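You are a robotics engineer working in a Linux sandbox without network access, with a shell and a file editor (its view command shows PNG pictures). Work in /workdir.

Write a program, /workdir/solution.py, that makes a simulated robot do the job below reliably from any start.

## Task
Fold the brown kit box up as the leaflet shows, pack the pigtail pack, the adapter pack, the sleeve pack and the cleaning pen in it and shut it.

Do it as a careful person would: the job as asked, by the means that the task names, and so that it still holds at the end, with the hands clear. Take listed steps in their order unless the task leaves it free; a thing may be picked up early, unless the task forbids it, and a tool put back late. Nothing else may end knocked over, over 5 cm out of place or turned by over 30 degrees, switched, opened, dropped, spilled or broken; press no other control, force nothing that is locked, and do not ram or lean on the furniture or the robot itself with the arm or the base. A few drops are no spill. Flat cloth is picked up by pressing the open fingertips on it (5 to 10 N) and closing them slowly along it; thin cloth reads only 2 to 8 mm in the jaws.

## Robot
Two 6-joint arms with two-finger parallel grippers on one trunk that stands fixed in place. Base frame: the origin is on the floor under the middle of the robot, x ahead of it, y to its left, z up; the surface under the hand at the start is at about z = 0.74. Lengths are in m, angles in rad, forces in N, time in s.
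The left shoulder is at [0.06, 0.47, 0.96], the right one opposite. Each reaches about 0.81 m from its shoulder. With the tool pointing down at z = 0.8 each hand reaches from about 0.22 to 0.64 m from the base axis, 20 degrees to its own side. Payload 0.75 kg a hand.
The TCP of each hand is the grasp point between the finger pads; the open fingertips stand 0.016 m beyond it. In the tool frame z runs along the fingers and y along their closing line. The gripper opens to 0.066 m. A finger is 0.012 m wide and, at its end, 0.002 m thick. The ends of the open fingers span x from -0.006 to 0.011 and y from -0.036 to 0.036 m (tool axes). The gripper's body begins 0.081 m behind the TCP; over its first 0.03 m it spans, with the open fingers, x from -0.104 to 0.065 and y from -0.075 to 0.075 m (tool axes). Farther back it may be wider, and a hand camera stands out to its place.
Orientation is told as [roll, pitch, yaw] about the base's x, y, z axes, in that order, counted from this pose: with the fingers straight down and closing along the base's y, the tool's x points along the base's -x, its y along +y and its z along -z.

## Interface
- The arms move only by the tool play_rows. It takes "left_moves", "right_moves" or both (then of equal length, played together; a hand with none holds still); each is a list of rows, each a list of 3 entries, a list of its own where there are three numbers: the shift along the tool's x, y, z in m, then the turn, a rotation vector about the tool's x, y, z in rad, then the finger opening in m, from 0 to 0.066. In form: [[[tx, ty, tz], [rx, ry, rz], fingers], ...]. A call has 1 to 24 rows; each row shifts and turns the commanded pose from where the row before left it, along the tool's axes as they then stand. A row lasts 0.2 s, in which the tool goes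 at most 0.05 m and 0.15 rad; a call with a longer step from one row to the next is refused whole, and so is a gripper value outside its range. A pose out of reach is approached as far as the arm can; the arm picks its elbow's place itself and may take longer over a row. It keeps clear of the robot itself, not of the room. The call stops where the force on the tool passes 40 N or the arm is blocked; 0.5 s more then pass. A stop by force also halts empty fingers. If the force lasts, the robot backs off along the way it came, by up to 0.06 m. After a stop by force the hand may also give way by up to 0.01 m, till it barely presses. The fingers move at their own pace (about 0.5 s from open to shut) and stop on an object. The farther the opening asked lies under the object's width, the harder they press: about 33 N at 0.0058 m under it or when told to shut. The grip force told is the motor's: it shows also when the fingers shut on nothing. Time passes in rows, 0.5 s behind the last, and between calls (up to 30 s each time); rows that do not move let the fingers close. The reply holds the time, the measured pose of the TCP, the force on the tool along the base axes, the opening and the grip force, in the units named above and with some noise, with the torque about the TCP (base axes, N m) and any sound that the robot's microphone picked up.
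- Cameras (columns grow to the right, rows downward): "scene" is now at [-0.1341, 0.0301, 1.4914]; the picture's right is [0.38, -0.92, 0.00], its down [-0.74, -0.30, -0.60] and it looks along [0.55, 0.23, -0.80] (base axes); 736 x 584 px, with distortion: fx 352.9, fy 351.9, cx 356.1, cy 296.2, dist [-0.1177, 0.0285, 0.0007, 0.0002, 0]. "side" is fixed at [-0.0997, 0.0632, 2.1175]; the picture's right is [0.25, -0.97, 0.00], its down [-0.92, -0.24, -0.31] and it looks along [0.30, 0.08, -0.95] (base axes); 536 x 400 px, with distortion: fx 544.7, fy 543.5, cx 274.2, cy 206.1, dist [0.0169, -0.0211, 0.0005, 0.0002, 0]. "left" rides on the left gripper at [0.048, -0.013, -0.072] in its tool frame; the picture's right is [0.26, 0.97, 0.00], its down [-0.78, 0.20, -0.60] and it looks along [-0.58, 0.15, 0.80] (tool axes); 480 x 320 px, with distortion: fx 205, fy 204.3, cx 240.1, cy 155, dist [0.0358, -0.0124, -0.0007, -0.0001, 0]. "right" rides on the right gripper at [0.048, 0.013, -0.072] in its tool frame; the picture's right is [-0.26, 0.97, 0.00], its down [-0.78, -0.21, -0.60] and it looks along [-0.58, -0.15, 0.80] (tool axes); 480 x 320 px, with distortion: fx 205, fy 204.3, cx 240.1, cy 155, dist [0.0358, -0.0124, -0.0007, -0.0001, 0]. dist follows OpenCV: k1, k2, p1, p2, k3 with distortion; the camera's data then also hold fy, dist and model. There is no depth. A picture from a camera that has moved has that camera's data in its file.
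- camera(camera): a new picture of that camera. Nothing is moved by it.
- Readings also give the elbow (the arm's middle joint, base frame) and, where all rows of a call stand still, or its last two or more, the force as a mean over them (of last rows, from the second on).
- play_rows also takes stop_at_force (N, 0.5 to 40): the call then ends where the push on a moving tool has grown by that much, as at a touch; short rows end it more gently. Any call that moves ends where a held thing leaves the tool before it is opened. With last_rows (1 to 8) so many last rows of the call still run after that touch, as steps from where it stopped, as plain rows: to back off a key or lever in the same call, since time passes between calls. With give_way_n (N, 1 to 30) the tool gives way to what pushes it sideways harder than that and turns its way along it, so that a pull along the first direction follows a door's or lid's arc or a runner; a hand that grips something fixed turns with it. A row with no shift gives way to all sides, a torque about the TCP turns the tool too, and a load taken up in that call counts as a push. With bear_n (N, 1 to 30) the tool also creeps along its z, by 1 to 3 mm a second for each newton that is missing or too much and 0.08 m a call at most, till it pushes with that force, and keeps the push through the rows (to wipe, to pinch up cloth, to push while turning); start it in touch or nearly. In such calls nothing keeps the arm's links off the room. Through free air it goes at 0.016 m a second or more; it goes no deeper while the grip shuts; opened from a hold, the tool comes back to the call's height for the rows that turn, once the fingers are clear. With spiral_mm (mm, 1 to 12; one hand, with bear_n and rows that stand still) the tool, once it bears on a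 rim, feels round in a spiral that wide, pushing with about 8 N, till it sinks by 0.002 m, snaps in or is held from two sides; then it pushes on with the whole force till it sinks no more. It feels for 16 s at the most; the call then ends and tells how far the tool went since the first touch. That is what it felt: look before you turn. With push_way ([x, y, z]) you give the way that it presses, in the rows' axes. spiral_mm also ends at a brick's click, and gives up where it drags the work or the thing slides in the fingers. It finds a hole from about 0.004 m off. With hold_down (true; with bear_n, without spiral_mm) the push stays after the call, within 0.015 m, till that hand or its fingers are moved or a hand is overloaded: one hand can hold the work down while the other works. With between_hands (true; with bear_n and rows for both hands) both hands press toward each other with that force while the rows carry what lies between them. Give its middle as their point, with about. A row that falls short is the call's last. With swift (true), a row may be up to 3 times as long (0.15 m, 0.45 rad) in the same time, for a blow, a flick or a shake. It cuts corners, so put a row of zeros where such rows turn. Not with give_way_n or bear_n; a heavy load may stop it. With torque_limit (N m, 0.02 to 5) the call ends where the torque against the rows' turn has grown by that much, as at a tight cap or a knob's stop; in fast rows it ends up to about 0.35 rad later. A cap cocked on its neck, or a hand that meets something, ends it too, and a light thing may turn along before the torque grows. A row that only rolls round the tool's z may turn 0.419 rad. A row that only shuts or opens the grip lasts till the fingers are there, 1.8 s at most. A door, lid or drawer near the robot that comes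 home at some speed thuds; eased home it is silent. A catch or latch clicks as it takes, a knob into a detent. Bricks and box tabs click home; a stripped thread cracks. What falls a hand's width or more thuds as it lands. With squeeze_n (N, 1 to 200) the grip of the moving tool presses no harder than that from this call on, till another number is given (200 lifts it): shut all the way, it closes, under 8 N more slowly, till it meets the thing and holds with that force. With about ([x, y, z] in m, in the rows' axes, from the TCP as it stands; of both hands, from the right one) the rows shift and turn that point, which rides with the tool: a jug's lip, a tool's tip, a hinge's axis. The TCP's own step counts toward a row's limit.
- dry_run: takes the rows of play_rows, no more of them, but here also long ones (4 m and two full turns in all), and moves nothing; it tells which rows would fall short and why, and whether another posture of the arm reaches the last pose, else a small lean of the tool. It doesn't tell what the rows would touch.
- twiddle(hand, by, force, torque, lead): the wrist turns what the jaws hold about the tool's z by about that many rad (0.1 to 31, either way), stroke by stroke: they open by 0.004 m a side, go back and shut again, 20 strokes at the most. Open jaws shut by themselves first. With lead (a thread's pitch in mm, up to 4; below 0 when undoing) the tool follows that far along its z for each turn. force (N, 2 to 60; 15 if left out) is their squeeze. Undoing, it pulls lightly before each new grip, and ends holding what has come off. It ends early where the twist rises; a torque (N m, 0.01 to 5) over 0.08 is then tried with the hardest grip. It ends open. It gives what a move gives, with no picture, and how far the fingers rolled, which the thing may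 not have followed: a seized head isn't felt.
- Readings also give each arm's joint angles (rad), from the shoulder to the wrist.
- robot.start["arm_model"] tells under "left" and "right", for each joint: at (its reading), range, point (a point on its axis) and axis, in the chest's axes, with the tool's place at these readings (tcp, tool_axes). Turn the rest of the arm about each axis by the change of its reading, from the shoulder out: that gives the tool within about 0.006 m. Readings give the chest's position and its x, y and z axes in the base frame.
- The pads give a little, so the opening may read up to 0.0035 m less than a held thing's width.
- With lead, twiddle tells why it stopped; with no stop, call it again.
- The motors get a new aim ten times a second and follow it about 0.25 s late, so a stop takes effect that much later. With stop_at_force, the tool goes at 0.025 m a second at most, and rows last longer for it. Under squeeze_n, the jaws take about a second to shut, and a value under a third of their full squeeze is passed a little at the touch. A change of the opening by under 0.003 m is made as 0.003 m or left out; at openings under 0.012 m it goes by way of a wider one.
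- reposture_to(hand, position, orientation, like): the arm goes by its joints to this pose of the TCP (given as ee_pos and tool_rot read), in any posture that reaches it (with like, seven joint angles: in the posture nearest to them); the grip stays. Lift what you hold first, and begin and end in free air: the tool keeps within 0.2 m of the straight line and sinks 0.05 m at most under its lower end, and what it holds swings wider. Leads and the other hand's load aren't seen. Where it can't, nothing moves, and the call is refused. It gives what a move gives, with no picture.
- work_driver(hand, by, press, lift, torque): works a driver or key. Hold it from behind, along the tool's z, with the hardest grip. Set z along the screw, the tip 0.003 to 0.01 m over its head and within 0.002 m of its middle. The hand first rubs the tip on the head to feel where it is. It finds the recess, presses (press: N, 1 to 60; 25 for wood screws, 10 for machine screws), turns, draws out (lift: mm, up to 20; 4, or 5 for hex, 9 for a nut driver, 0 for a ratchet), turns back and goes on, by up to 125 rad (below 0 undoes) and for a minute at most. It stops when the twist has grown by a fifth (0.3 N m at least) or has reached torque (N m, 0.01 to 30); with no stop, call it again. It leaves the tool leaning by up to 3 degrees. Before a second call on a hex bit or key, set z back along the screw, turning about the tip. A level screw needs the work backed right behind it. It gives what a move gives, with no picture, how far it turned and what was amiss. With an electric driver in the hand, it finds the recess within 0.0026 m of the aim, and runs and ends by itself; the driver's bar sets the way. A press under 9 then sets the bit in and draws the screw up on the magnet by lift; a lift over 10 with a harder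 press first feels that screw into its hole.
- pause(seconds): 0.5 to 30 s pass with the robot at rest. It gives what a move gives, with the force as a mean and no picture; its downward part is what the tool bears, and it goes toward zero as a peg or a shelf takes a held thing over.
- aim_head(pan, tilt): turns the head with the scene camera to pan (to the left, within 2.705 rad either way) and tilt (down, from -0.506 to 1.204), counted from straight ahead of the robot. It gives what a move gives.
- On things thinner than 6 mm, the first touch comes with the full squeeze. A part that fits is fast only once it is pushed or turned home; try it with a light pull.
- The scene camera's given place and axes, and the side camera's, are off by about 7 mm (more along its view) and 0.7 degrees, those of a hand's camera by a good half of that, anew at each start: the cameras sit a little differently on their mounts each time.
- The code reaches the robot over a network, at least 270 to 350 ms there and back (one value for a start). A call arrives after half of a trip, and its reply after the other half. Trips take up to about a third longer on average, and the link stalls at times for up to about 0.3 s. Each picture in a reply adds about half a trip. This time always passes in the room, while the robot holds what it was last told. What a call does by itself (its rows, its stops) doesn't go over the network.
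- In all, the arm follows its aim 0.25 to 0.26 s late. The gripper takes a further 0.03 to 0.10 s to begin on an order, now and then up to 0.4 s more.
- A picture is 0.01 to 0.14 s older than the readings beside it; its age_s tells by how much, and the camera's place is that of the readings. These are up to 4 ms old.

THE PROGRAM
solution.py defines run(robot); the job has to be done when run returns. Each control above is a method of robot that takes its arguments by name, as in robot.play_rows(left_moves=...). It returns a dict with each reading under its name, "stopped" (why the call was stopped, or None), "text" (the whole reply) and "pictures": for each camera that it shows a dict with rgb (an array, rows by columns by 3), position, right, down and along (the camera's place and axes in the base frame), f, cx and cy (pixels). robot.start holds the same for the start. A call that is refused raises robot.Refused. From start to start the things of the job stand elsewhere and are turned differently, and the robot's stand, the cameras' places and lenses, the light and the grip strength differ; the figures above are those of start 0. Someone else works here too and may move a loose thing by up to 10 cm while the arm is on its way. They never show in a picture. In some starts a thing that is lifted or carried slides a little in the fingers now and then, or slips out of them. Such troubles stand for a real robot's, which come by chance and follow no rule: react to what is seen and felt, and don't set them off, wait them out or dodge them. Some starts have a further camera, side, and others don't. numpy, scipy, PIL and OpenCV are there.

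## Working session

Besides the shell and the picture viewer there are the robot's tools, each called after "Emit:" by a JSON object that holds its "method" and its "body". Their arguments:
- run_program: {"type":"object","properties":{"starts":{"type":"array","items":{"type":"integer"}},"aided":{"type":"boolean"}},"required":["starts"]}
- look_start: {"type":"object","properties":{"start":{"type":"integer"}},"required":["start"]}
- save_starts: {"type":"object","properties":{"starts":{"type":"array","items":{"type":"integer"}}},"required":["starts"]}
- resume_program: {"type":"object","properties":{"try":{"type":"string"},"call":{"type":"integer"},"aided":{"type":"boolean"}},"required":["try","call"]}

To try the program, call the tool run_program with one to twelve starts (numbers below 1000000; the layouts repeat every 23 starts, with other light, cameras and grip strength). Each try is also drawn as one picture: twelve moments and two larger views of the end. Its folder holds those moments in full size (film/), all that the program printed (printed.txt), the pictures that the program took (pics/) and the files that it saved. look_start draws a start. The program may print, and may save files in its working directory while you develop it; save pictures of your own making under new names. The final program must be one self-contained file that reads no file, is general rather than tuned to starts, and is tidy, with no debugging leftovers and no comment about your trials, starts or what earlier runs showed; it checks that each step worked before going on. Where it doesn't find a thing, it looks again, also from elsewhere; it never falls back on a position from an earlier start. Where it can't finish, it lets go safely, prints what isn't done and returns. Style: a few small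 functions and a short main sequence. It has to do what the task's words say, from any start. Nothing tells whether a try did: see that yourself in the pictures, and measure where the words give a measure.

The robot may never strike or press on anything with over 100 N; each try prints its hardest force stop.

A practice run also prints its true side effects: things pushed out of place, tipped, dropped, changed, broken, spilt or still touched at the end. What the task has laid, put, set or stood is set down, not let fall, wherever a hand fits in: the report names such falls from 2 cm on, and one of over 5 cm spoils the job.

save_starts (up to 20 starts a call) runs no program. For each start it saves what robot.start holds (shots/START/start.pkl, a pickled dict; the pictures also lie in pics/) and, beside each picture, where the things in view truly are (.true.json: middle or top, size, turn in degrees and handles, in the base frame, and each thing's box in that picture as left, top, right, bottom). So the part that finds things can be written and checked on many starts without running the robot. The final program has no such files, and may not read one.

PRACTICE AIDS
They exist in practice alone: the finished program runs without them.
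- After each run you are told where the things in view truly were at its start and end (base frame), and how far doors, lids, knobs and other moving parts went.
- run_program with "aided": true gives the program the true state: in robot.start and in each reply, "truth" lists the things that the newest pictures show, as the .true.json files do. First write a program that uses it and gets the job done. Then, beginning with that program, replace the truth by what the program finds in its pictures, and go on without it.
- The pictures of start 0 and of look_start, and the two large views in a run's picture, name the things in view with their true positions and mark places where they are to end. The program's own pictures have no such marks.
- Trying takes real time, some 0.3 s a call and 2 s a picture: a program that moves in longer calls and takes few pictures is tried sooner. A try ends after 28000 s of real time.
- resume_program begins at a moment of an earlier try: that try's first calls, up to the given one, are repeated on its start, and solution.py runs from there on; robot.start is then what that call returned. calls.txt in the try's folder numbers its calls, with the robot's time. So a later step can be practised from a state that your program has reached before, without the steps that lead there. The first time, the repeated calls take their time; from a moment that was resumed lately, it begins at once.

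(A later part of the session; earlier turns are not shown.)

```bash
cd /workdir; cat src/10_geom.py src/20_arm.py src/30_view.py
```

```text
import re
from contextlib import suppress
from functools import partial
from itertools import product
from typing import NamedTuple

import cv2
import numpy as np
from scipy.ndimage import map_coordinates
from scipy.optimize import least_squares
from scipy.spatial.transform import Rotation

TABLE = 0.74
CARD = 0.003
OPEN = 0.066
TIP = 0.017  # from the TCP to the fingertips
X, Y, Z = np.eye(3)


class Failed(Exception):
    """A step that did not work."""


def require(condition, fault):
    if not condition:
        raise Failed(fault)


# ---------------------------------------------------------------- geometry

def turn(vector):
    return cv2.Rodrigues(np.asarray(vector, float))[0]


def turn_of(rotation):
    return Rotation.from_matrix(rotation).as_rotvec()


def frame(rotation=np.eye(3), position=(0, 0, 0)):
    pose = np.eye(4)
    pose[:3, :3], pose[:3, 3] = rotation, position
    return pose


def nudge(six):
    """The pose of a rotation vector and a shift."""
    return frame(turn(six[:3]), six[3:])


def between(a, b):
    """Rotation vector and shift from pose a to pose b, in the axes of a."""
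    step = np.linalg.solve(a, b)
    return np.r_[turn_of(step[:3, :3]), step[:3, 3]]


def hinge(axis, point, angle):
    rotation = turn(np.asarray(axis) * angle)
    return frame(rotation, point - rotation @ point)


def on_table(x, y, yaw):
    return frame(turn(Z * yaw), (x, y, TABLE))


def yaw_of(pose):
    return np.arctan2(pose[1, 0], pose[0, 0])


def place(pose, points):
    return np.asarray(points) @ pose[:3, :3].T + pose[:3, 3]


def unit(v):
    return v / (np.linalg.norm(v, axis=-1, keepdims=True) + 1e-12)


def cos(degrees):
    return np.cos(np.radians(degrees))


def sin(degrees):
    return np.sin(np.radians(degrees))


def heading(degrees):
    return np.array([cos(degrees), sin(degrees), 0])


def tool(spin=0, lean=0, toward=0):
    """Fingers down, spun about the vertical, then leant so that they point toward a bearing (degrees)."""
    leaning = turn(np.cross(heading(toward), Z) * np.radians(lean))
    return leaning @ turn(Z * np.radians(spin)) @ np.diag([-1.0, 1, -1])


def fingertips(pose):
    return place(pose, Z * TIP)


def tip_at(point, rotation, side=0.0):
    """The tool pose that puts the fingertips (or a point aside of them along tool y) at a point."""
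    return frame(rotation, np.asarray(point) - rotation @ (0, side, TIP))


# ---------------------------------------------------------------- arms

JOINTS = [0, 1, 3, 4, 5, 6]
SLACK = np.array([2.9, 11.3, 7.3, 2.5, 3.5, 2]) * 1e-3  # how far each joint trails its command
STIFFNESS = np.array([43, 265, 227, 78, 37, 10.4])  # N m per rad
FIRM = 12  # beyond this downward push, in N, a change of the push takes up no more slack
PLATFORM = (0.175, 0.85)  # the x and z within which the robot's own platform lies


def hand_points(poses, grip):
    """The outermost points of the fingers, the gripper's body and the wrist at tool poses."""
    hand = np.array([(x, s * y, z) for s in (-1, 1) for x, y, z in (
        (0, grip / 2 + 0.002, TIP), (0, grip / 2 + 0.031, -0.033), (0.03, grip / 2 + 0.037, -0.06), (-0.03, grip / 2 + 0.037, -0.06),
        (0, 0.08, -0.08), (0.065, 0.03, -0.08), (-0.104, 0.03, -0.08), (0, 0.04, -0.2))])
    return hand @ np.swapaxes(poses[..., :3, :3], -1, -2) + poses[..., None, :3, 3]


def stop_row(reply):
    """How many rows of a stopped call were played to their end."""
    found = re.search(r"row (\d+)", reply["stopped"])
    return int(found.group(1)) - 1 if found else 0


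class Mark(NamedTuple):
    """A true tool pose, the force that the fingertips are to put on things there, and the opening."""
    pose: np.ndarray
    push: np.ndarray = np.zeros(3)
    grip: float = None

    def toward(self, other, part):
        step = between(self.pose, other.pose)
        grip = None if other.grip is None else self.grip + (other.grip - self.grip) * part
        return Mark(self.pose @ nudge(step * part), self.push + (other.push - self.push) * part, grip)


class Arm:
    """One arm's kinematics, with the errors of its readings and what it was last told."""

    def __init__(self, name, reading):
        model = reading["arm_model"][name]
        chest = np.array(reading["chest position"])
        self.name = name
        self.axes = unit(np.array(model["axis"])[JOINTS])
        self.points = np.array(model["point"])[JOINTS] + chest
        self.rest = np.array(model["at"])[JOINTS]
        self.limits = np.array(model["range"])[JOINTS]
        self.home = frame(turn(turn_of(np.transpose(model["tool_axes"]))), model["tcp"] + chest)
        self.offset, self.bias = np.zeros((2, 6))
        self.grip = OPEN
        self.read(reading)
        self.mount = np.linalg.solve(self.read_pose, camera_pose(reading["pictures"][name]))
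        self.restart()

    def chain(self, q):
        """The tool's pose, the joints' axes and a point on each."""
        pose, axes, points = np.eye(4), [], []
        for axis, point, angle in zip(self.axes, self.points, q - self.rest):
            axes.append(pose[:3, :3] @ axis)
            points.append(place(pose, point))
            pose = pose @ hinge(axis, point, angle)
        return pose @ self.home, np.array(axes), np.array(points)

    def solve(self, pose, q):
        """The joint angles near q for a tool pose, or None."""
        for _ in range(40):
            now, axes, points = self.chain(q)
            miss = np.r_[turn_of(pose[:3, :3] @ now[:3, :3].T), pose[:3, 3] - now[:3, 3]]
            if np.abs(miss).max() < 2e-5:
                return q
            jac = np.c_[axes, np.cross(axes, now[:3, 3] - points)].T
            step = np.linalg.solve(jac.T @ jac + 1e-6 * np.eye(6), jac.T @ miss)
            q = q + step * min(1, 0.4 / np.abs(step).max())
        return None

    def read(self, reading):
        rotation = Rotation.from_euler("xyz", reading[self.name + "_tool_rot"]).as_matrix()
        self.read_pose = frame(rotation @ tool(), reading[self.name + "_ee_pos"])
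        self.q = np.array(reading[self.name + "_joint angles"])[JOINTS]
        finer = self.solve(self.read_pose, self.q)
        if finer is not None and np.abs(finer - self.q).max() < 0.02:
            self.q = finer
        self.force = np.array(reading[self.name + "_force"])
        self.width, self.grip_force = reading[self.name + "_grip_width"], reading[self.name + "_grip_force"]

    def restart(self):
        """The commanded pose is the measured one: at the start and after a stop."""
        self.slack, self.bend, self.lead = np.zeros((3, 6))
        self.push = np.zeros(3)
        self.catch_up()

    def catch_up(self):
        """Reckon the commanded pose from the measured one."""
        self.command, self.aim = self.chain(self.q + self.lead)[0], self.q

    def learn(self):
        """At rest in free air, what the joints fall short by tells how much more to lead them."""
        self.bias = self.bias + 0.3 * np.clip(self.aim - self.q, -0.025, 0.025)

    @property
    def pose(self):
        """Where the tool truly is."""
        return self.chain(self.q + self.offset)[0]

    @property
    def goal(self):
        """Where the tool is meant to be."""
        return self.chain(self.aim + self.offset)[0]

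    def within_limits(self, q):
        return q is not None and np.all(np.abs(q - self.offset - self.limits.mean(1)) < np.ptp(self.limits, axis=1) / 2 - 0.04)

    def posture(self, pose):
        """The true joint angles for a tool pose with the wrist unflipped, or None."""
        for spin in (0, 2, -2):
            q = self.solve(pose, np.r_[self.rest[:3], 0, 1.2, spin])
            if q is not None:
                q[5] = (q[5] + np.pi) % (2 * np.pi) - np.pi
                if self.within_limits(q) and q[4] > 0.15:
                    return q
        return None

    def at_ease(self, pose):
        """Whether a pose is reached with the wrist neither stretched out nor rolled to its end."""
        q = self.posture(pose)
        return q is not None and q[4] > 0.2 and abs(q[5]) < 2.7

    def plan(self, marks, step):
        """Joint readings, pushes and openings, row by row, on straight lines through marks."""
        last, q, path = Mark(self.goal, self.push, self.grip), self.aim + self.offset, []
        for mark in marks:
            mark = mark if isinstance(mark, Mark) else Mark(mark)
            mark = mark._replace(grip=last.grip if mark.grip is None else mark.grip)
            leg = self.straight(q, last, mark, step) or [(joints, mark.push, mark.grip) for joints in self.swing(q, mark.pose)]
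            last, q = mark, leg[-1][0]
            path += [(joints - self.offset, push, grip) for joints, push, grip in leg]
        return path

    def straight(self, q, start, end, step):
        """The rows from one mark to the next, or None where the joints can't follow or the turn is wide."""
        turning, shift = np.linalg.norm(between(start.pose, end.pose).reshape(2, 3), axis=1)
        count, leg = 1 + int(max(shift / step, turning / min(0.12, 16 * step), np.linalg.norm(end.push - start.push) / 3.1)), []
        for part in np.arange(1, count + 1) / count:
            now = start.toward(end, part)
            q = self.solve(now.pose, q)
            if turning > 1.5 or not self.within_limits(q):
                return None
            leg.append((q, now.push, now.grip))
        return leg

    def swing(self, q, pose):
        """Rows for a wide turn in free air: it goes by the joints, so that the wrist turns the right way round, and arches a little."""
        def arched(part):
            joints = q + part * (end - q)
            over = self.chain(joints)[0]
            over[2, 3] = max(over[2, 3], np.interp(part, (0, 1), heights) + 0.025 * np.sin(np.pi * part))
            higher = self.solve(over, joints)
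            return higher if self.within_limits(higher) else joints

        end = self.posture(pose)
        heights = [self.chain(q)[0][2, 3], pose[2, 3]]
        if end is None or min(heights) < TABLE + 0.075:
            raise Failed(f"the {self.name} hand does not reach {pose[:3, 3].round(3)}")
        poses = [self.chain(arched(part))[0] for part in np.linspace(0, 1, 9)]
        steps = np.array([between(a, b) for a, b in zip(poses, poses[1:])])
        count = 1 + int(8 * np.linalg.norm(steps.reshape(-1, 2, 3) / [[0.13], [0.038]], axis=2).max())
        return [arched(part) for part in np.arange(1, count + 1) / count]

    def row(self, q, push, grip):
        """The row that takes the joints to q, led by their slack, by the shoulder's sag and by what a push bends them."""
        pose, axes, points = self.chain(q)
        levers = np.cross(axes, place(pose, Z * TIP) - points)
        bend = levers @ push / STIFFNESS
        self.slack = np.clip(self.slack + (q - self.aim + (bend - self.bend) * (push[2] > -FIRM)) / 0.003, -1, 1)
        self.bend, self.push, self.grip = bend, push, grip
        self.lead = bend + self.slack * SLACK + self.bias
        reach = np.linalg.norm(place(pose, Z * -0.1)[:2] - points[1, :2])
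        self.lead[1] += (reach - 0.37) * (0.03 * self.slack[1] - 0.047) - 0.003
        command = self.chain(q + self.lead)[0]
        nearest = min((x for x, _, z in hand_points(command, grip) if z < PLATFORM[1]), default=1)
        command[0, 3] += max(0, min(PLATFORM[0] + 0.005 - nearest, pose[0, 3] - command[0, 3] + 0.01))
        step = between(self.command, command)
        step *= min(1, 0.049 / (np.linalg.norm(step[3:]) + 1e-9), 0.149 / (np.linalg.norm(step[:3]) + 1e-9))
        self.command, self.aim = self.command @ nudge(step), q
        return [step[3:].tolist(), step[:3].tolist(), float(self.grip)]


class Rig:
    """The robot: its two arms, its cameras and what is known of the box."""

    def __init__(self, robot):
        self.robot = robot
        self.left, self.right = self.arms = [Arm(name, robot.start) for name in ("left", "right")]
        self.head_error = np.eye(4)
        self.box, self.folds = on_table(0.35, 0.15, 0), {"back wall": 0, "lid": 0}
        self.leaflet, self.edges, self.items, self.packed = None, None, {}, set()
        self.site = self.holder = None
        self.heard = ""

    def note(self, reply):
        self.reply = reply
        self.heard += reply["text"]
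        for arm in self.arms:
            arm.read(reply)
        return reply

    def move(self, paths, step=0.035, wait=0, **options):
        """Take each arm through its poses. Tells whether the way was gone without a stop."""
        plans = {arm: arm.plan(marks, step) for arm, marks in paths.items()}
        count = max(map(len, plans.values())) + wait
        for first in range(0, count, 24):
            rows = {arm.name + "_moves": [arm.row(*plan[min(k, len(plan) - 1)]) for k in range(first, min(first + 24, count))]
                    for arm, plan in plans.items()}
            reply = self.note(self.robot.play_rows(**rows, **options))
            log(self, rows, options)
            if reply["stopped"]:
                return self.resume({arm: plan[min(first + stop_row(reply), len(plan) - 1):] for arm, plan in plans.items()}, step, wait)
            if "out of reach" in reply["text"]:
                self.regain(plans)
                self.reply = reply
                return False
        return True

    def resume(self, rest, step, wait):
        """A stop slackens both arms, so a hand that held presses again. If the stop came from a press, the move goes on with a lighter one."""
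        reply = self.reply
        eased = [arm for arm in self.arms if arm.name + " hand" in reply["stopped"] and arm.push[2] < (-FIRM if arm in rest else 0)]
        holding = {arm: [(arm.aim, arm.push, arm.grip)] for arm in self.arms if arm not in rest and arm.push.any()}
        for arm in self.arms:
            arm.restart()
        holding, rest = ({arm: [Mark(arm.chain(q + arm.offset)[0], push * (0.85 if arm in eased else 1), grip) for q, push, grip in plan]
                          for arm, plan in plans.items()} for plans in (holding, rest))
        if holding:
            self.move(holding, 0.004)
        self.reply = reply
        return bool(eased) and self.move(rest, 1.5 * step, wait)

    def regain(self, moved):
        """After a row that fell short, only free air tells where the command is."""
        for arm in moved:
            arm.catch_up()
        if any(arm.push.any() for arm in moved):
            self.move({arm: [arm.goal, frame(position=0.05 * Z) @ arm.goal] for arm in moved}, 0.01, wait=2)
            self.regain(moved)

    def go(self, arm, *poses, grip=None, step=0.035, wait=0):
        """Move one arm through free air."""
        arm.grip = arm.grip if grip is None else grip
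        if not self.move({arm: poses}, step, wait):
            raise Failed(f"the {arm.name} hand was stopped on its way: {self.reply['stopped']}")

    def look(self, arm=None):
        """A picture from a hand, or from the head."""
        name = arm.name if arm else "scene"
        reply = self.robot.camera(camera=name)
        picture, self.heard = reply["pictures"][name], self.heard + reply["text"]
        view = View(picture, arm.pose @ arm.mount if arm else camera_pose(picture) @ self.head_error, arm)
        log_look(self, reply, view)
        return view


# ---------------------------------------------------------------- pictures

def camera_pose(picture):
    axes = np.transpose([picture["right"], picture["down"], picture["along"]])
    return frame(turn(turn_of(axes)), picture["position"])


def sample(image, pixels, outside=0.0):
    return map_coordinates(image, [pixels[..., 1], pixels[..., 0]], order=1, cval=outside)


class View:
    """A picture, its camera's pose, how brown each pixel is and where the black robot hides the view."""

    def __init__(self, picture, pose, arm=None):
        self.rgb, self.pose, self.arm = picture["rgb"], pose, arm
        self.q = arm.q if arm else None
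        self.focus = np.array([picture["f"], picture["fy"]])
        self.centre = np.array([picture["cx"], picture["cy"]])
        self.dist = np.array(picture["dist"], float)
        self.colour = cv2.GaussianBlur(self.rgb.astype(np.float32), (0, 0), 0.7)
        red, _, blue = self.colour.transpose(2, 0, 1)
        self.brown = (red - blue) / (red + blue + 12)
        self.red = np.ascontiguousarray(red)
        light = self.colour.max(2)
        dark = ((light < np.where(self.near_platform(), 0.72, 0.4) * np.percentile(light, 85)) & (self.brown < 0.2) | (light < 22)).astype(np.uint8)
        dark = cv2.morphologyEx(dark, cv2.MORPH_OPEN, np.ones((5, 5), np.uint8))
        self.hidden = cv2.dilate(dark, np.ones((5, 5), np.uint8)).astype(np.float32)

    def near_platform(self):
        """The pixels of a head picture in which the robot's grey platform may hide the table."""
        rows, columns = np.indices(self.brown.shape)
        edge = self.project(np.array([(0.25, y, TABLE) for y in np.linspace(0.8, -0.7, 30)]))
        return self.arm is None and rows > np.interp(columns, *edge.T)

    def project(self, points, pose=None):
        pose = self.pose if pose is None else pose
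        local = (points - pose[:3, 3]) @ pose[:3, :3]
        flat = local[..., :2] / np.maximum(local[..., 2:], 1e-3)
        r2 = np.minimum((flat ** 2).sum(-1, keepdims=True), 3)
        tangential = 2 * flat * (flat @ self.dist[[3, 2]])[..., None] + r2 * self.dist[[3, 2]]
        return (flat * (1 + self.dist[0] * r2 + self.dist[1] * r2 ** 2) + tangential) * self.focus + self.centre


def peak(response, offsets, least):
    """For each row of responses: whether it has a clear peak, and at which offset."""
    k = np.clip(response.argmax(1), 1, len(offsets) - 2)
    before, top, after = (response[np.arange(len(k)), k + i] for i in (-1, 0, 1))
    finer = np.clip((before - after) / np.minimum(2 * (before - 2 * top + after), -1e-6), -1, 1)
    clear = (top > least) & (np.minimum(before, after) > 0) & (top >= np.maximum(before, after))
    return clear, offsets[k] + finer * (offsets[1] - offsets[0])
```

```bash
cd /workdir; cat src/55_items.py src/58_room.py src/59_moves.py
```

```text
# ---------------------------------------------------------------- the leaflet

# The middles of its drawings in mm, to the right of the board's middle and up from its foot.
DRAWINGS = np.array([(-152, 219), (-53, 226), (47, 225), (149, 224), (-151, 144), (-51, 136), (45, 135), (145, 136),
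                     (-153, 51), (-27, 50), (124, 43)])


def on_board(points):
    """Points of the slanting board in the frame of its foot, whose x runs backward."""
    return np.asarray(points) @ np.array([(0, -1, 0), (0.5, 0, 0.866)]) / 1000


def find_leaflet(view):
    """The pose of the leaflet's foot, from the pattern of its drawings."""
    pattern = on_board(DRAWINGS[:, None] + [(0, 0), (-50, 0), (50, 0), (0, 43), (0, -41)])
    brown = cv2.GaussianBlur(view.brown, (0, 0), 1.5)
    best, score = np.array([0.5, 0.3, 0]), 0
    for shift, turning, count in ((0.015, 0.06, 22), (0.004, 0.015, 5)):
        steps = np.arange(-count, count + 1)
        spots, yaws = best[:2] + shift * np.stack(np.meshgrid(steps, steps), -1).reshape(-1, 2), best[2] + turning * steps
        for yaw in yaws:
            pixels = view.project(place(on_table(0, 0, yaw), pattern) + np.insert(spots, 2, 0, 1)[:, None, None])
            found = sample(brown, pixels)
            rise = np.clip((found[..., :1] - found[..., 1:]) / 0.1, -1, 1)
            scores = ((rise.min(2) + rise.mean(2)) * (sample(view.hidden, pixels[:, :, 0], 1) == 0)).sum(1) / 2
            if scores.max() > score:
                best, score = np.r_[spots[scores.argmax()], yaw], scores.max()
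    debug("leaflet", best.round(3), round(score, 1))
    if score < 4:
        raise Failed("the leaflet is not in sight")
    return on_table(*best)


def clutter(rig, view):
    """The pixels that the box and the leaflet cover."""
    mask = draw_box(view, rig.box, rig.folds)
    corners = [(x, y, z) for y in (-0.21, 0.21) for x, z in ((0, 0), (0.15, 0), (0.15, 0.26))]
    cv2.fillConvexPoly(mask, cv2.convexHull(np.clip(view.project(place(rig.leaflet, corners)), -9999, 9999).astype(np.int32)), 1)
    return cv2.dilate(mask, np.ones((5, 5)))


def find_edges(rig, view):
    """The table's edges to the right of the box: for each long, straight step in brightness, its outward normal and its offset."""
    light, covered = np.log(view.colour.sum(2) + 30), clutter(rig, view) + view.hidden
    middle, offsets, edges = np.array([0.42, -0.05, TABLE]), np.arange(0.03, 0.45, 0.004), []
    for bearing in np.arange(-160, -19, 1.5):
        out = heading(bearing)
        lines = middle + offsets[:, None, None] * out + np.arange(-0.25, 0.25, 0.01)[:, None] * heading(bearing + 90)
        inner, outer = view.project(lines - 0.005 * out), view.project(lines + 0.005 * out)
        seen = sample(covered, inner, 1) + sample(covered, outer, 1) == 0
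        steps = np.abs((np.tanh((sample(light, inner) - sample(light, outer)) / 0.06) * seen).sum(1))
        edges += [np.r_[out, middle @ out + offset] for offset in offsets[steps > np.maximum(0.7 * seen.sum(1), 16)]]
    return np.array(edges + [np.r_[-Y, 1]])


# ---------------------------------------------------------------- the things to pack

# Length, width and height in mm; of the pen, its blue body.
ITEMS = {"cleaning pen": (62, 18, 18), "adapter pack": (60, 42, 22), "pigtail pack": (75, 48, 20), "sleeve pack": (70, 34, 18)}
CELL = 0.002


class Plan:
    """A picture redrawn as from above at the height of the packs' tops, its colours counted from the table's."""

    def __init__(self, view, masked):
        self.grid, self.eye = table_grid(CELL) + 0.02 * Z, view.pose[:3, 3]
        pixels = view.project(self.grid)
        colour = np.dstack([sample(view.colour[..., k], pixels) for k in range(3)])
        seen = sample(masked, pixels, 1) == 0
        bare = colour[seen & (colour.min(2) > 45) & (np.linalg.norm(self.grid[..., :2] - (0.4, -0.1), axis=2) < 0.25)]
        table = np.median(bare, 0) if len(bare) else np.full(3, 128.0)
        grey = np.ptp(np.log((colour + 12) / (table + 12)), axis=2) < 0.2
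        robot = (grey & (colour.sum(2) < 0.55 * table.sum()) | (colour.max(2) < 25)).astype(np.uint8)
        seen &= cv2.dilate(cv2.morphologyEx(robot, cv2.MORPH_OPEN, np.ones((9, 9))), np.ones((3, 3))) == 0
        table = cv2.medianBlur(np.where((seen & grey)[..., None], colour, table).astype(np.uint8), 61)
        self.shade = np.log((colour + 12) / (table + 12.0)).transpose(2, 0, 1)
        red, green, blue = self.shade
        tints = (blue - np.maximum(red + 0.1, green), green - np.maximum(red, blue),
                 np.minimum(green - blue - 1.2 * (red - green), 3 * (red - green) + 0.1), np.minimum(self.shade.min(0), 0.2 - np.ptp(self.shade, axis=0)))
        self.tint = {name: np.clip(tint / 0.1 - 0.5, 0, 1) * seen for name, tint in zip(ITEMS, tints)}
        self.thing = np.max([*self.tint.values(), np.clip(self.shade.max(0) / 0.1 - 0.5, 0, 1) * seen], 0)
        self.bare, self.seen = (np.abs(self.shade).max(0) < 0.12) * seen, seen * 1.0

    def at(self, image, points):
        return sample(image, (points - self.grid[0, 0, :2])[..., ::-1] / CELL)

    def block(self, name, poses):
        """For an item at each x, y and yaw: points round its top, the same round its outline, and the normals there."""
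        length, width, height = np.divide(ITEMS[name], 1000)
        rim, out = along_outline(np.array([(-1, -1), (1, -1), (1, 1), (-1, 1)]) * (length / 2, width / 2), 0.007)
        axes = np.stack([np.cos(poses[:, 2:]), np.sin(poses[:, 2:])], -1)
        rim, out = (v[:, :1] * axes + v[:, 1:2] * axes[..., ::-1] * (-1, 1) for v in (rim, out))
        top, sink = poses[:, None, :2] + rim, (self.eye[:2] - poses[:, None, :2]) * height / (self.eye[2] - TABLE)
        return top, top + sink * ((sink * out).sum(2, keepdims=True) > 0), out

    def contrast(self, points, out):
        inner, outer = points - 0.0025 * out, points + 0.0025 * out
        step = np.max([np.abs(self.at(shade, inner) - self.at(shade, outer)) for shade in self.shade], 0)
        return np.where(self.at(self.seen, inner) * self.at(self.seen, outer) > 0.9, np.tanh(step / 0.3), 0.3).mean(1)

    def fit(self, name, point):
        """How well the item fits near a point, and its x, y and yaw there."""
        best = np.r_[point, 0]
        for shift, turning, count in ((0.004, np.pi / 15, 5), (0.0015, 0.06, 2), (0.0006, 0.02, 2)):
            shifts, turns = shift * np.arange(-count, count + 1), turning * np.arange(-1.5 * count, 1.5 * count + 1)
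            poses = best + np.stack(np.meshgrid(shifts, shifts, turns), -1).reshape(-1, 3)
            top, outline, out = self.block(name, poses)
            filled = self.at(self.thing + (1 - self.seen) / 2, np.hstack([top - 0.003 * out, top - 0.009 * out])).mean(1)
            around = self.at(self.bare + (1 - self.seen) / 2 - self.thing, outline + 0.008 * out).mean(1)
            scores = (self.contrast(top, out) + self.contrast(outline, out)) * (0.5 + filled) * (2 + around) / 9
            k = scores.argmax()
            best = poses[k]
        hue = self.at(self.tint[name], np.vstack([top[k] - 0.003 * out[k], top[k] - 0.009 * out[k], outline[k] - 0.003 * out[k]])).mean()
        return scores[k] * np.tanh(hue / (0.3 if name == "sleeve pack" else 0.06)), best

    def find(self, names):
        """For each of the named items, how well it fits at best, and its x, y and yaw there."""
        found, free = {}, np.linalg.norm(self.grid[..., :2] - (0.42, -0.1), axis=2) < 0.36
        for name in names:
            lure = self.thing * np.tanh(cv2.GaussianBlur(self.tint[name], (0, 0), 10) / 0.03)
            heat = (cv2.GaussianBlur(lure, (0, 0), 7) - cv2.GaussianBlur(lure, (0, 0), 20)) * free
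            peaks = np.argwhere((heat == cv2.dilate(heat, np.ones((15, 15)))) & (heat > 0.04))
            fits = sorted((self.fit(name, self.grid[x, y, :2]) for x, y in sorted(peaks, key=lambda cell: -heat[tuple(cell)])[:6]), key=lambda fit: -fit[0])
            fits = [fit for fit in fits if all(score < 0.3 or np.linalg.norm(fit[1][:2] - pose[:2]) > 0.025 for score, pose in found.values())]
            debug('  ', name[:3], [(round(float(f[0]), 2), f[1].round(3)) for f in fits[:2]])
            found[name] = score, pose = fits[0] if fits else (0, np.zeros(3))
            if score > 0.3:
                free &= np.linalg.norm(self.grid[..., :2] - pose[:2], axis=2) > 0.035
        return found


# ---------------------------------------------------------------- room to work in

def off_leaflet(rig, points):
    """How far points are in front of the leaflet or beside it."""
    behind, aside, up = np.moveaxis(place(np.linalg.inv(rig.leaflet), points), -1, 0)
    return np.maximum(0.577 * up - behind, np.abs(aside) - 0.21)


def off_edge(rig, points):
    """How far points are inside the table's edges."""
    return (rig.edges[:, 3] - points @ rig.edges[:, :3].T).min(-1)


def give(arm, poses, push):
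    """How far an arm's soft first joint yields to a push along the fingers' closing line."""
    radius = (poses[..., :3, 3] - arm.points[0]) * (1, 1, 0)
    return push * np.abs(np.cross(radius, poses[..., :3, 1]) @ Z) * np.linalg.norm(radius, axis=-1) / STIFFNESS[0]


def room(rig, arm, poses, grip=OPEN, push=0):
    """For tool poses, how far the arm is from the end of its reach and of its give, and the hand from the platform, the leaflet and the table's edge."""
    points = hand_points(poses, grip)
    sunk = 0 if grip else 0.06  # shut fingers are there to press, and for that the command lies lower
    platform = (points[..., ::2] - PLATFORM - (0.005, sunk)).max(-1)
    wrist = poses[..., :3, 3] - 0.2 * poses[..., :3, 2] - arm.points[1]
    reach = 0.594 + np.minimum(wrist[..., 2], 0) / 3 - np.linalg.norm(wrist, axis=-1)
    return np.min([reach, 0.065 - give(arm, poses, push), platform.min(-1), off_leaflet(rig, points).min(-1) - 0.005, off_edge(rig, points[..., 0, :]) + 0.01], 0)


def reaching(rig, arm, points, *wanted):
    """A wanted attitude, or else the most upright one, in which the shut fingertips reach some points from above; or None."""
    for rotation in (*wanted, *(tool(spin, lean, spin) for lean in (0, 15, -15, 25, -30, 35, 45) for spin in (0, 25, -25, 50, -50))):
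        poses = np.array([tip_at(point + up * Z, rotation) for point in points for up in (0, 0.08)])
        if room(rig, arm, poses, 0).min() > 0 and all(arm.posture(pose) is not None for pose in poses):
            return rotation
    return None


def off_item(name, pose, points):
    """How far points are from an item, seen from above."""
    length, width, _ = ITEMS[name]
    local = np.abs(place(np.linalg.inv(on_table(*pose)), points)[..., :2])
    return (local - (length / 2000 + 0.02 * (name == "cleaning pen"), width / 2000)).max(-1)


def off_items(rig, points, but=None):
    return np.min([np.ones(points.shape[:-1])] + [off_item(name, pose, points) for name, pose in rig.items.items() if name != but], 0)


class Site(NamedTuple):
    """Near where the box is to lie, and what has to be reached there: each an arm, its pose on the box, its opening and maybe its push."""
    x: float
    y: float
    hands: list

    def room(self, rig, boxes):
        return np.min([room(rig, arm, boxes @ pose, *rest) for arm, pose, *rest in self.hands], 0)


def station(rig, site, turning=False):
    """The pose for the box nearest to a site in which its floor is on the table, it is clear of the leaflet and the hands have room."""
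    shifts = np.array(list(product(np.arange(-0.08, 0.101, 0.005), np.arange(-0.22, 0.061, 0.01), [0])))
    card = np.vstack([place(pose, SLABS[name][0][:len(PANELS[name][3])]) for name, pose in panel_poses(np.eye(4), rig.folds).items()])
    best = (np.inf, None)
    for yaw in np.radians(np.arange(-20, 31, 5)) if turning else [yaw_of(rig.box)]:
        poses = np.tile(on_table(site.x, site.y, yaw), (len(shifts), 1, 1))
        poses[:, :3, 3] += shifts
        points = card @ poses[0, :3, :3].T + poses[:, None, :3, 3]
        clear = np.minimum(off_leaflet(rig, points).min(1), off_edge(rig, points[:, :4]).min(1) + 0.015)
        margin = site.room(rig, poses)
        cost = np.linalg.norm(shifts, axis=1) + 0.15 * (abs(yaw) + abs(yaw - yaw_of(rig.box)) / 2)
        cost += 12 * np.maximum(0.003 - clear, 0) + 6 * np.maximum(0.008 - margin, 0)
        best = min(best, (cost.min(), poses[cost.argmin()], margin[cost.argmin()]), key=lambda found: found[0])
    debug("station", site.x, site.y, best[1][:2, 3], np.degrees(yaw_of(best[1])).round(), round(best[2], 3))
    return best[1]


def off_site(rig, site):
    return np.linalg.norm((station(rig, site) - rig.box)[:3, 3])


# ---------------------------------------------------------------- moves about the box (lengths in mm, angles in degrees)

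def spot(base, point, rotation, side=0.0):
    """The tool pose with the fingertips, or a point aside of them, at a point of a frame."""
    return base @ tip_at(np.divide(point, 1000), rotation, side / 1000)


def pushing(pose, base, force, grip=None):
    return Mark(pose, base[:3, :3] @ force, grip)


def raised(pose, height):
    """The pose straight above, with the fingertips at least so high over the table."""
    return frame(pose[:3, :3], pose[:3, 3] + Z * max(0, TABLE + height / 1000 - place(pose, Z * TIP)[2]))


def handy(arm, *poses):
    """The spin, none or half a turn, with which the wrist does not roll to its end in some poses."""
    rolls = [np.pi if q is None else abs(q[5]) for q in map(arm.posture, poses)]
    return 180 * (max(rolls) > 2.85)


def work(rig, arm, marks, step, **options):
    """Take one hand through marks, by so many mm a row."""
    if not rig.move({arm: marks}, step / 1000, **options):
        raise Failed(f"the {arm.name} hand was stopped: {rig.reply['stopped']}")


def set_grip(rig, arm, opening, squeeze=200):
    arm.grip = min(opening / 1000, OPEN)
    rig.move({arm: [Mark(arm.goal, arm.push)]}, wait=2 if squeeze == 200 else 8, squeeze_n=squeeze)


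def let_go(rig, arm):
    """Ease off what a hand presses on."""
    if arm.push.any():
        work(rig, arm, [arm.goal, frame(position=0.01 * Z) @ arm.goal], 5)


def hop(rig, arm, pose, grip, height=85):
    """Go up, over and down to a pose."""
    let_go(rig, arm)
    rig.go(arm, raised(arm.goal, height))
    rig.go(arm, raised(pose, height), grip=grip)
    work(rig, arm, [pose], 16)
    arm.learn()


def backed(pose, distance):
    return pose @ frame(position=-distance * Z)


def release(rig, arm, grip):
    """Stop pushing, open the fingers and draw them back."""
    if arm.push.any():
        work(rig, arm, [arm.goal], 5)
    set_grip(rig, arm, 1000 * grip)
    rig.go(arm, backed(arm.goal, 0.025), raised(backed(arm.goal, 0.025), 90), step=0.02)


def aside(rig, arm):
    """Take a hand out of the way."""
    let_go(rig, arm)
    if np.linalg.norm(between(arm.goal, parked(arm))) > 0.05:
        rig.go(arm, raised(arm.goal, 110), parked(arm))


def withdraw(rig):
    """Let go and take both hands away, last the one that holds the box down."""
    for arm in sorted(rig.arms, key=lambda arm: -arm.push[2]):
        with suppress(Failed, rig.robot.Refused):
            if arm.goal[2, 3] < TABLE + 0.12:
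                release(rig, arm, arm.width + 0.02 * (arm.width > 0.001))
        with suppress(Failed, rig.robot.Refused):
            aside(rig, arm)


def other(rig, arm):
    return rig.left if arm is rig.right else rig.right


class Hold(NamedTuple):
    """Where and how a hand presses the box on the table with shut fingertips."""
    hand: str
    point: tuple
    rotation: np.ndarray
    force: float = 20

    def on(self, rig):
        return getattr(rig, self.hand), spot(np.eye(4), self.point, self.rotation), 0

    def pose(self, rig, box):
        """The tool's pose for a pose of the box, in another attitude where the hand has no room."""
        tip = place(box, np.divide(self.point, 1000))
        rotation = reaching(rig, getattr(rig, self.hand), [tip], box[:3, :3] @ self.rotation)
        if rotation is None:
            raise Failed(f"the {self.hand} hand does not reach the box")
        return tip_at(tip, rotation)


def press(rig, arm, pose, force):
    """Press down at a pose; the second half of the force is set by what the first half reads."""
    work(rig, arm, [Mark(pose, arm.push), Mark(pose, -force / 2 * Z)], 4, wait=1)
    more = np.clip(force + 4 - arm.force[2], -4, force / 2 + 2)
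    work(rig, arm, [Mark(pose, arm.push - more * Z)], 4)
    debug('   pressed', arm.name, force, round(more, 1), arm.force)


def hold(rig, how):
    """Press on the box, after a last look from just above whether it is still there."""
    arm = getattr(rig, how.hand)
    for _ in range(3):
        hop(rig, arm, frame(position=0.014 * Z) @ how.pose(rig, rig.box), 0, max(85, how.point[2] + 50))
        if locate(rig) < 0.015:
            return press(rig, arm, spot(rig.box, how.point, rig.box[:3, :3].T @ arm.goal[:3, :3]), how.force)
    raise Failed("the box does not stay in its place")


def brace(rig, arm, base, force=7):
    """Let a hand that presses on the card lean against a push that will come toward a crease."""
    work(rig, arm, [Mark(arm.goal, arm.push[2] * Z + force * base[:3, 0])], 4, wait=1)
    work(rig, arm, [Mark(arm.goal, arm.push + np.clip(0.7 * (arm.force[2] - 24), -4, 6) * Z)], 4)


def slide(rig, holds, target):
    """Draw the box to a pose with the hands that press on it, each led against the table's friction and then by what it still lags."""
    way, paths, lags = between(rig.box, target), {}, {}
    parts = np.linspace(0, 1, 2 + int((np.linalg.norm(way[3:]) + 0.25 * abs(way[2])) / 0.008))
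    for how in holds:
        arm = getattr(rig, how.hand)
        tips = np.array([fingertips(rig.box @ nudge(way * part) @ np.linalg.solve(rig.box, arm.goal)) for part in parts])
        turning = between(arm.goal, how.pose(rig, target))[:3]
        poses = [tip_at(tip, arm.goal[:3, :3] @ turn(turning * part)) for tip, part in zip(tips, parts)]
        leads = np.interp(len(parts), (4, 16), (0.12, 0.25)) * how.force * unit(np.gradient(tips, axis=0))
        paths[arm] = [Mark(pose, lead + arm.push[2] * Z) for pose, lead in zip(poses, leads)]
        lags[arm] = tips[0] - fingertips(arm.pose), unit(leads[-1])
    rig.move(paths, 0.012, wait=1)
    for arm, (before, ahead) in lags.items():
        lag = (fingertips(arm.goal) - fingertips(arm.pose) - before) @ ahead
        debug('   lag', arm.name, round(1000 * lag))
        paths[arm] = [Mark(frame(position=min(lag + 0.004, 0.05) * ahead) @ arm.goal, arm.push)] * 3 + [Mark(arm.goal, arm.push[2] * Z)]
    rig.move(paths, 0.012)
    rig.box = target


def bring(rig, site, holder, helper=None, within=0.007):
    """Slide the box to a site and keep hold of it there. It takes a second hand to turn it."""
    arm, rig.site, rig.holder = getattr(rig, holder.hand), site, holder
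    for _ in range(4):
        if not arm.push.any() or np.linalg.norm(1000 * place(np.linalg.solve(rig.box, arm.pose), Z * TIP) - holder.point) > 12:
            hold(rig, holder)
        target = station(rig, site, helper is not None)
        if abs(between(rig.box, target)[2]) > np.radians(4):
            hold(rig, helper)
            slide(rig, [holder, helper], target)
            aside(rig, other(rig, arm))
        elif off_site(rig, site) > within:
            slide(rig, [holder], station(rig, site))
        else:
            return
        locate(rig)
    require(off_site(rig, site) < 0.02, "the box could not be slid")
```

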